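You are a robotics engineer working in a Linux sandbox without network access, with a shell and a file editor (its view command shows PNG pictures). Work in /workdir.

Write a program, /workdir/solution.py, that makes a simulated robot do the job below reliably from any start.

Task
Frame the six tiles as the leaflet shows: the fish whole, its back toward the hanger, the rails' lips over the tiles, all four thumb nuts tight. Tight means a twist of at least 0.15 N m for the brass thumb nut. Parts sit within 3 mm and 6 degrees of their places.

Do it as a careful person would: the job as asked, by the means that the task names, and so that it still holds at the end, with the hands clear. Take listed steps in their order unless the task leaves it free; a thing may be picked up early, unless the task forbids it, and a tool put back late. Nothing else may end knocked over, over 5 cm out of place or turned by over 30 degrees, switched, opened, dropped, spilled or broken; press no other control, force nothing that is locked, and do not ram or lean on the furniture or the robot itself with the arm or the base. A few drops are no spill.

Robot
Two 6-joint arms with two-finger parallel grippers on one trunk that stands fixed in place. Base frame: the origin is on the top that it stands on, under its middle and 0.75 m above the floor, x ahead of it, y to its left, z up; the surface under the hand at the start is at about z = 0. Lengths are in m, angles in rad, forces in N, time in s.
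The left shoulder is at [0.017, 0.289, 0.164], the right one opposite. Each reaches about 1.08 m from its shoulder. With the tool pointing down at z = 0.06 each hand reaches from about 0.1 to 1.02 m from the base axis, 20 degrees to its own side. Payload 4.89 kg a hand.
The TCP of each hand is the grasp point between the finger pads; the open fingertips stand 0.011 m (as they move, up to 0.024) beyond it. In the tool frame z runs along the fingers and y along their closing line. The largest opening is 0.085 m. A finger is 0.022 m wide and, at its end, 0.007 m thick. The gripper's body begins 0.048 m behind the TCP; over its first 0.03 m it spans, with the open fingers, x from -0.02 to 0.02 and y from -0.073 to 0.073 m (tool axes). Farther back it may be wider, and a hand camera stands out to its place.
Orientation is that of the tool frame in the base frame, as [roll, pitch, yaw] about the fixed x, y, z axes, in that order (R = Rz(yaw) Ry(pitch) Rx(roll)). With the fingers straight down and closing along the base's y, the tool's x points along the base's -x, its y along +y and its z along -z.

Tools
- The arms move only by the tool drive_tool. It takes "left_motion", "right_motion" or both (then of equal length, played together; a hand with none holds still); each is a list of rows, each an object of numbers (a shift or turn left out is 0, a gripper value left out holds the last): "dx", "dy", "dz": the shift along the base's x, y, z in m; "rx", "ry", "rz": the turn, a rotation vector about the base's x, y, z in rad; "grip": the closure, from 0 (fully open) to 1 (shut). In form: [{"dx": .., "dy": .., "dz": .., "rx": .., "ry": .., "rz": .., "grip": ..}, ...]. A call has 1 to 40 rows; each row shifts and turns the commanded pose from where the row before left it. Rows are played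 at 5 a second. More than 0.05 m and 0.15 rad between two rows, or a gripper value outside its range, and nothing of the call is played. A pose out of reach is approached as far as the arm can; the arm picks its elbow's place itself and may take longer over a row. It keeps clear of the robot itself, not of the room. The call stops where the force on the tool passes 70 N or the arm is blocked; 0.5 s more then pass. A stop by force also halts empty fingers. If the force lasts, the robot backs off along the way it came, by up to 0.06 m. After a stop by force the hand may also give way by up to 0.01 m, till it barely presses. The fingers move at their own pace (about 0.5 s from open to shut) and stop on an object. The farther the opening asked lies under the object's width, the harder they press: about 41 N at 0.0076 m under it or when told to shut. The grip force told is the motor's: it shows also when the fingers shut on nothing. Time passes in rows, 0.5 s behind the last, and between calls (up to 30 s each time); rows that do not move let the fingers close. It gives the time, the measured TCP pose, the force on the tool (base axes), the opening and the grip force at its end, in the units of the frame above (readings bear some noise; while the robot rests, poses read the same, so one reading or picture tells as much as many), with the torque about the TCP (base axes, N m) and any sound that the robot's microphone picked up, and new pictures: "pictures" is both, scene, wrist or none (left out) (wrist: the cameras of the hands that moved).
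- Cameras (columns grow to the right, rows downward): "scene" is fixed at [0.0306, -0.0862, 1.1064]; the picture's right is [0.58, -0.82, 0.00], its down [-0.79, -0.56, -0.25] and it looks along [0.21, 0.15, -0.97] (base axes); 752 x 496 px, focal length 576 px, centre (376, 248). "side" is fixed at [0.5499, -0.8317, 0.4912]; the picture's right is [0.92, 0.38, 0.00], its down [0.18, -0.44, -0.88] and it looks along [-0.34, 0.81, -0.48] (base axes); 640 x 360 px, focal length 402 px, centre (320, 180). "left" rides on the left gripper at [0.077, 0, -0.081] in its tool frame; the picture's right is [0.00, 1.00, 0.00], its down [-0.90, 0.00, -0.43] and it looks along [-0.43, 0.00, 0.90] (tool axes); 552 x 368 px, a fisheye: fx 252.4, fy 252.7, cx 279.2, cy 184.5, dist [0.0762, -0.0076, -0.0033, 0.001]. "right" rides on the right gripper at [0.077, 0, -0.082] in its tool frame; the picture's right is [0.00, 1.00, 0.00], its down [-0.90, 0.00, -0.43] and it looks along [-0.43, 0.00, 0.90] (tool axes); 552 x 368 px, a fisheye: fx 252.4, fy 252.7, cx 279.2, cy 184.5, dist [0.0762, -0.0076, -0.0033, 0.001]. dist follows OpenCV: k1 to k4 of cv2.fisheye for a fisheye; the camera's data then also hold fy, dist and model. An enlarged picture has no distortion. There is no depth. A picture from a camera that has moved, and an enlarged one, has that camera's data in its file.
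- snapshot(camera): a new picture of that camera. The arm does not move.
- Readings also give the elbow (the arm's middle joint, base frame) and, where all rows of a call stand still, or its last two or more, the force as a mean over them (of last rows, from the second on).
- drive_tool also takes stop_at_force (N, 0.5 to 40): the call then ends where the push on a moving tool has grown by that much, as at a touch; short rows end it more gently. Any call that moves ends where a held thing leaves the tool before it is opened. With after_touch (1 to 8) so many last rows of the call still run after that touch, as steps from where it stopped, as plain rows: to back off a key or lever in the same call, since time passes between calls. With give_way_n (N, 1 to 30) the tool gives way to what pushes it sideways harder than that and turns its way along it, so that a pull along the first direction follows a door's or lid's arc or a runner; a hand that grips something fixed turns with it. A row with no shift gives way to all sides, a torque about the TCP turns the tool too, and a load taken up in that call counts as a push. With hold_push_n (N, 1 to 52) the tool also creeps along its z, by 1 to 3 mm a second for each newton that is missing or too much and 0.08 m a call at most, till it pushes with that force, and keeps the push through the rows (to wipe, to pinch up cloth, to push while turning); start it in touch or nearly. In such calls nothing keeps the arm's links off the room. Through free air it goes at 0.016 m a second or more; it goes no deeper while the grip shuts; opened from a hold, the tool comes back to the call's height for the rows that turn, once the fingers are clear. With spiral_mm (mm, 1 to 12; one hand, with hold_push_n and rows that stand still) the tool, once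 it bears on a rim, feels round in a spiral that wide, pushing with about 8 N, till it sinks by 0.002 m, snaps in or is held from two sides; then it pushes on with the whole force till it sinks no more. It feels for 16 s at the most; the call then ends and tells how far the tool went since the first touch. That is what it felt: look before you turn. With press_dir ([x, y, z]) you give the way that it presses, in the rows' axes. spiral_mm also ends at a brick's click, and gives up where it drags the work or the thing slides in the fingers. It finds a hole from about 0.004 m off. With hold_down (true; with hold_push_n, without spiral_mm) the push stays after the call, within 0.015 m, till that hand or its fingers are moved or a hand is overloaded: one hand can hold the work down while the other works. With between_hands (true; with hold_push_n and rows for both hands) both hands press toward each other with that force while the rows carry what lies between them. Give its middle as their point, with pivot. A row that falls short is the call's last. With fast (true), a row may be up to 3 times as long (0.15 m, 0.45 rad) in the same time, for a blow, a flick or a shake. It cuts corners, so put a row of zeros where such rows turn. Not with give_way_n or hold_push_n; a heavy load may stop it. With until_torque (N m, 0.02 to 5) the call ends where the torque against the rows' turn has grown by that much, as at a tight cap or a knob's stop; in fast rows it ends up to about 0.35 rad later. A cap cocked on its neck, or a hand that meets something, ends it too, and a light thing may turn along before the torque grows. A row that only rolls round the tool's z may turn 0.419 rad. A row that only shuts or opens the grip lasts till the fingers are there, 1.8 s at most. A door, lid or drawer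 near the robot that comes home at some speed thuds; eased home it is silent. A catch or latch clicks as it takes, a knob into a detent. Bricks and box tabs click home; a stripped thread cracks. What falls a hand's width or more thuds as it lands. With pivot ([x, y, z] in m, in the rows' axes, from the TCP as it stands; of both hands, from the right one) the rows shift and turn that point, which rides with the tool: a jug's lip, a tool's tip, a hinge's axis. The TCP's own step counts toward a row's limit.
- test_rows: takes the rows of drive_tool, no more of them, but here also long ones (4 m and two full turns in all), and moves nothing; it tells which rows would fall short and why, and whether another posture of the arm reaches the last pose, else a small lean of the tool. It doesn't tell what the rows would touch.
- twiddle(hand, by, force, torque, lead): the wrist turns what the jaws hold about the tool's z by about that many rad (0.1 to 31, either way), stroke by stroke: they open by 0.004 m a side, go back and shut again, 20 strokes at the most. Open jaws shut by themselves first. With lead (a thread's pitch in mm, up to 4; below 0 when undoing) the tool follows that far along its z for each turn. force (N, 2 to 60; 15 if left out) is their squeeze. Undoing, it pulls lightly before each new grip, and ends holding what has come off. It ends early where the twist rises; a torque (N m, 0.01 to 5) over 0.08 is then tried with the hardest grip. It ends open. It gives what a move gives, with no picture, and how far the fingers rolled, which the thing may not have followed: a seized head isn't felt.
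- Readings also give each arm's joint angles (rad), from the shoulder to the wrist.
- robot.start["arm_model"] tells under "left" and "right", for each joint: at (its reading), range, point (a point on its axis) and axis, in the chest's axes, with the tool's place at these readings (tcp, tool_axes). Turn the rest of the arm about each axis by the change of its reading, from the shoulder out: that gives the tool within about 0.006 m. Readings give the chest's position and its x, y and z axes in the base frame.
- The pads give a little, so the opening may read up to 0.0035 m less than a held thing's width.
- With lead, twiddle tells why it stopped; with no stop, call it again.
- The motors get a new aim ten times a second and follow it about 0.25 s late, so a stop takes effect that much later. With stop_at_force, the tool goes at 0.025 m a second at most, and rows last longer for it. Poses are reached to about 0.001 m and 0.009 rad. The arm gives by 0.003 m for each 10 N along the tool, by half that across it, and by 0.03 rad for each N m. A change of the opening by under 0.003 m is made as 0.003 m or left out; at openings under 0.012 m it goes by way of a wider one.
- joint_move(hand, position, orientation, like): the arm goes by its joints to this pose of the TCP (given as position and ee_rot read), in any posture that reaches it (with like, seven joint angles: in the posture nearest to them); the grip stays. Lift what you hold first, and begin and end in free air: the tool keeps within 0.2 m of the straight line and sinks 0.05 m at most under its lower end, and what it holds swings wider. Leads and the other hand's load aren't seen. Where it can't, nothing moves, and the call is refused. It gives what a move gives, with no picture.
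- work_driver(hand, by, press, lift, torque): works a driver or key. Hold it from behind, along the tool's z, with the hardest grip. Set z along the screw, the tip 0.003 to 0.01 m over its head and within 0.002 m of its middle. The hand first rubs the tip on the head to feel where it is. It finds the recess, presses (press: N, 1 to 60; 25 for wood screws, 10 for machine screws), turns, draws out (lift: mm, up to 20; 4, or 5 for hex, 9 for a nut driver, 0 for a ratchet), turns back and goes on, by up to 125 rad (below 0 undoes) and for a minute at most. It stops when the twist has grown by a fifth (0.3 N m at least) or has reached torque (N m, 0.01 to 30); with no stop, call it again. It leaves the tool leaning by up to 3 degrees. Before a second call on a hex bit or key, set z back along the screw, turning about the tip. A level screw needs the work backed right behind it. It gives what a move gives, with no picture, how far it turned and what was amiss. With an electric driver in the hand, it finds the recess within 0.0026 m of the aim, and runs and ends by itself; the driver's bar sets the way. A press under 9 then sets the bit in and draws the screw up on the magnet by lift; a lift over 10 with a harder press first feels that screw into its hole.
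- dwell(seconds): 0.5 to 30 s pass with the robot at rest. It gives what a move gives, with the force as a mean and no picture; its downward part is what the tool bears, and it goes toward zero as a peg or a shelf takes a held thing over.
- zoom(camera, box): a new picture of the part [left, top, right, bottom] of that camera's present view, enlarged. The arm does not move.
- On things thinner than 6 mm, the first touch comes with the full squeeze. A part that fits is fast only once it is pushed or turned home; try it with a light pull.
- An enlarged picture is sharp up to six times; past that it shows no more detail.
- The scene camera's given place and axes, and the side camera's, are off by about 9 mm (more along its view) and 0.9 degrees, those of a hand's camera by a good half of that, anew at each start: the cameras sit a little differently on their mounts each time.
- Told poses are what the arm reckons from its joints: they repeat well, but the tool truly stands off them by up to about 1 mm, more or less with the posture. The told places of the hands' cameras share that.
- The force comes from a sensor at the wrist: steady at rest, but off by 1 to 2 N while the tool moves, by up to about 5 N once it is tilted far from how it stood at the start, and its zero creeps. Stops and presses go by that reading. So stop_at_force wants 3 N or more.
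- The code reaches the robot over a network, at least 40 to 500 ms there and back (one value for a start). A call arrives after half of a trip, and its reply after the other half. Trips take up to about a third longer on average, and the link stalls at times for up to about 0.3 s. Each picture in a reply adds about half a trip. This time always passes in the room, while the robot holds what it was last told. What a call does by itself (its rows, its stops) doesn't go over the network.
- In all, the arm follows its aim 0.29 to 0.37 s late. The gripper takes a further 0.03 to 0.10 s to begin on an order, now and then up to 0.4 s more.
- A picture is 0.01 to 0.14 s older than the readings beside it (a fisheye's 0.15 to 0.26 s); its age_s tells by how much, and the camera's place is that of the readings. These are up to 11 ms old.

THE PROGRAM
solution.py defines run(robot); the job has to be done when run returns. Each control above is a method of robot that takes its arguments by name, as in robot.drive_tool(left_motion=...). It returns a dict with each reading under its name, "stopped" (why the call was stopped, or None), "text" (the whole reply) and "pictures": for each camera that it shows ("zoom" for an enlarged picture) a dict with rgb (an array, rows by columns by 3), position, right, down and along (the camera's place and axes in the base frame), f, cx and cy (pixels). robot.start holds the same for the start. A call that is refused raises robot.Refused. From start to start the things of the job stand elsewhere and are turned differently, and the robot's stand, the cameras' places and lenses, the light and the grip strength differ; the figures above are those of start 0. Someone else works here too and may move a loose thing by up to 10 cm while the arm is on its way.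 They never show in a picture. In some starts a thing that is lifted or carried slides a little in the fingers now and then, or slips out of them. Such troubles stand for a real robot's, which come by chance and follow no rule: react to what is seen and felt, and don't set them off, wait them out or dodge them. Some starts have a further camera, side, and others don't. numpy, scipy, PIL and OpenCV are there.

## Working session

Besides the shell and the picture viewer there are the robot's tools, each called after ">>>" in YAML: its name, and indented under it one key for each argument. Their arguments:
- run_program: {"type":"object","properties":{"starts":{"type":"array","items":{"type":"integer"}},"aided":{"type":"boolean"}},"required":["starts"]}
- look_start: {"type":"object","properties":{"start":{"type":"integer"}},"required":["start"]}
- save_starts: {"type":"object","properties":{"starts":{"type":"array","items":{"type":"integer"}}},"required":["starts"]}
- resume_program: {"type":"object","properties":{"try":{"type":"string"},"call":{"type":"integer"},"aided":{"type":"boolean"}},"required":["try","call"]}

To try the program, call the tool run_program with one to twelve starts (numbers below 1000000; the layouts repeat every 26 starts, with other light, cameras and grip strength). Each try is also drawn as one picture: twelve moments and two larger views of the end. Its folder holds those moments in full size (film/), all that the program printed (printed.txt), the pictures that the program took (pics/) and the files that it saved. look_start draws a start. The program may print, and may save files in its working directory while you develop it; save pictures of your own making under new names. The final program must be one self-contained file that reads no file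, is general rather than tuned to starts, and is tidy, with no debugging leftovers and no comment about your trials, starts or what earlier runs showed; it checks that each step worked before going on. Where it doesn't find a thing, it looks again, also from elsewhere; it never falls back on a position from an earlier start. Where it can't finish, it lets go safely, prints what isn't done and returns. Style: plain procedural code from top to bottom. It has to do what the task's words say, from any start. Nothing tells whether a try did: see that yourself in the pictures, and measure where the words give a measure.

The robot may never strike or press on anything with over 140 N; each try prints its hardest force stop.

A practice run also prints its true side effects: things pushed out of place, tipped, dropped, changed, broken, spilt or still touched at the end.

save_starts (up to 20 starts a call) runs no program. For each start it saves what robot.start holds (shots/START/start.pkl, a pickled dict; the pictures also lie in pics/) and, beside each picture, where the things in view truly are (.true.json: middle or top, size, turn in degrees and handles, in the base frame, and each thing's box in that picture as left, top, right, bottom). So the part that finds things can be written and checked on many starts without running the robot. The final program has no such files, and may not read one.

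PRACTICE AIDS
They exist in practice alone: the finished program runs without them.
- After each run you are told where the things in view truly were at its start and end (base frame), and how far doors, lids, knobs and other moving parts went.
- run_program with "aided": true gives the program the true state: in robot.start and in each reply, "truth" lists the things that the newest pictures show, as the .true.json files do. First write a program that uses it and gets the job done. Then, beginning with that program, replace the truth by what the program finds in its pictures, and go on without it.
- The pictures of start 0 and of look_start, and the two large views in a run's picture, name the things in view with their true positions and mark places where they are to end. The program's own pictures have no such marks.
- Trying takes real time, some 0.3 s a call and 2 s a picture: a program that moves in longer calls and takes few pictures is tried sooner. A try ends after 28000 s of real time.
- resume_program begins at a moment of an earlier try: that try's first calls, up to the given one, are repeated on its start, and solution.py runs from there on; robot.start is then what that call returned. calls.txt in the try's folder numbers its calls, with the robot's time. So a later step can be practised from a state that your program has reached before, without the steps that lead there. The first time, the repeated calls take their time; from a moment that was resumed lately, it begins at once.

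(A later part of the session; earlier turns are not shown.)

View /workdir/tmp/ov.png

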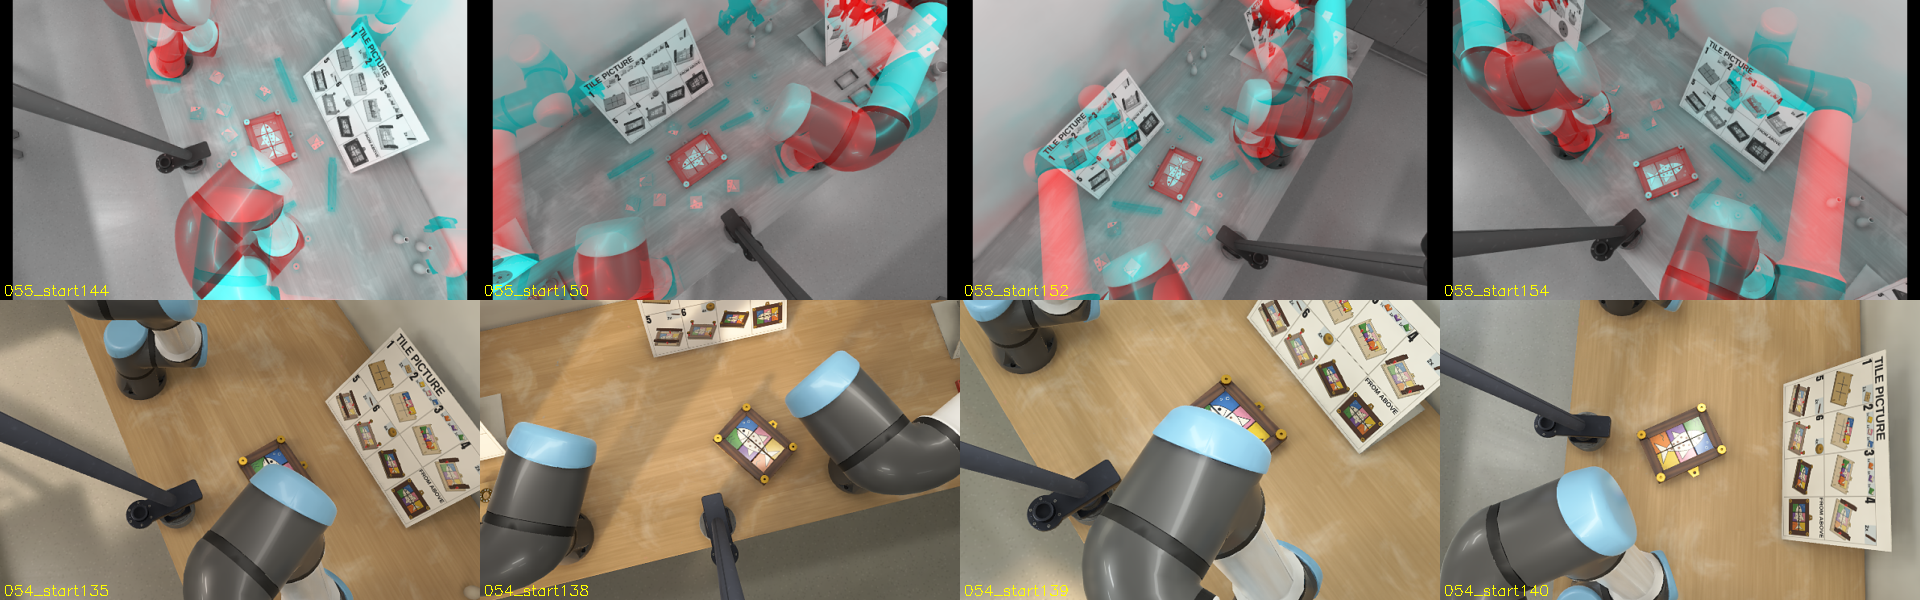

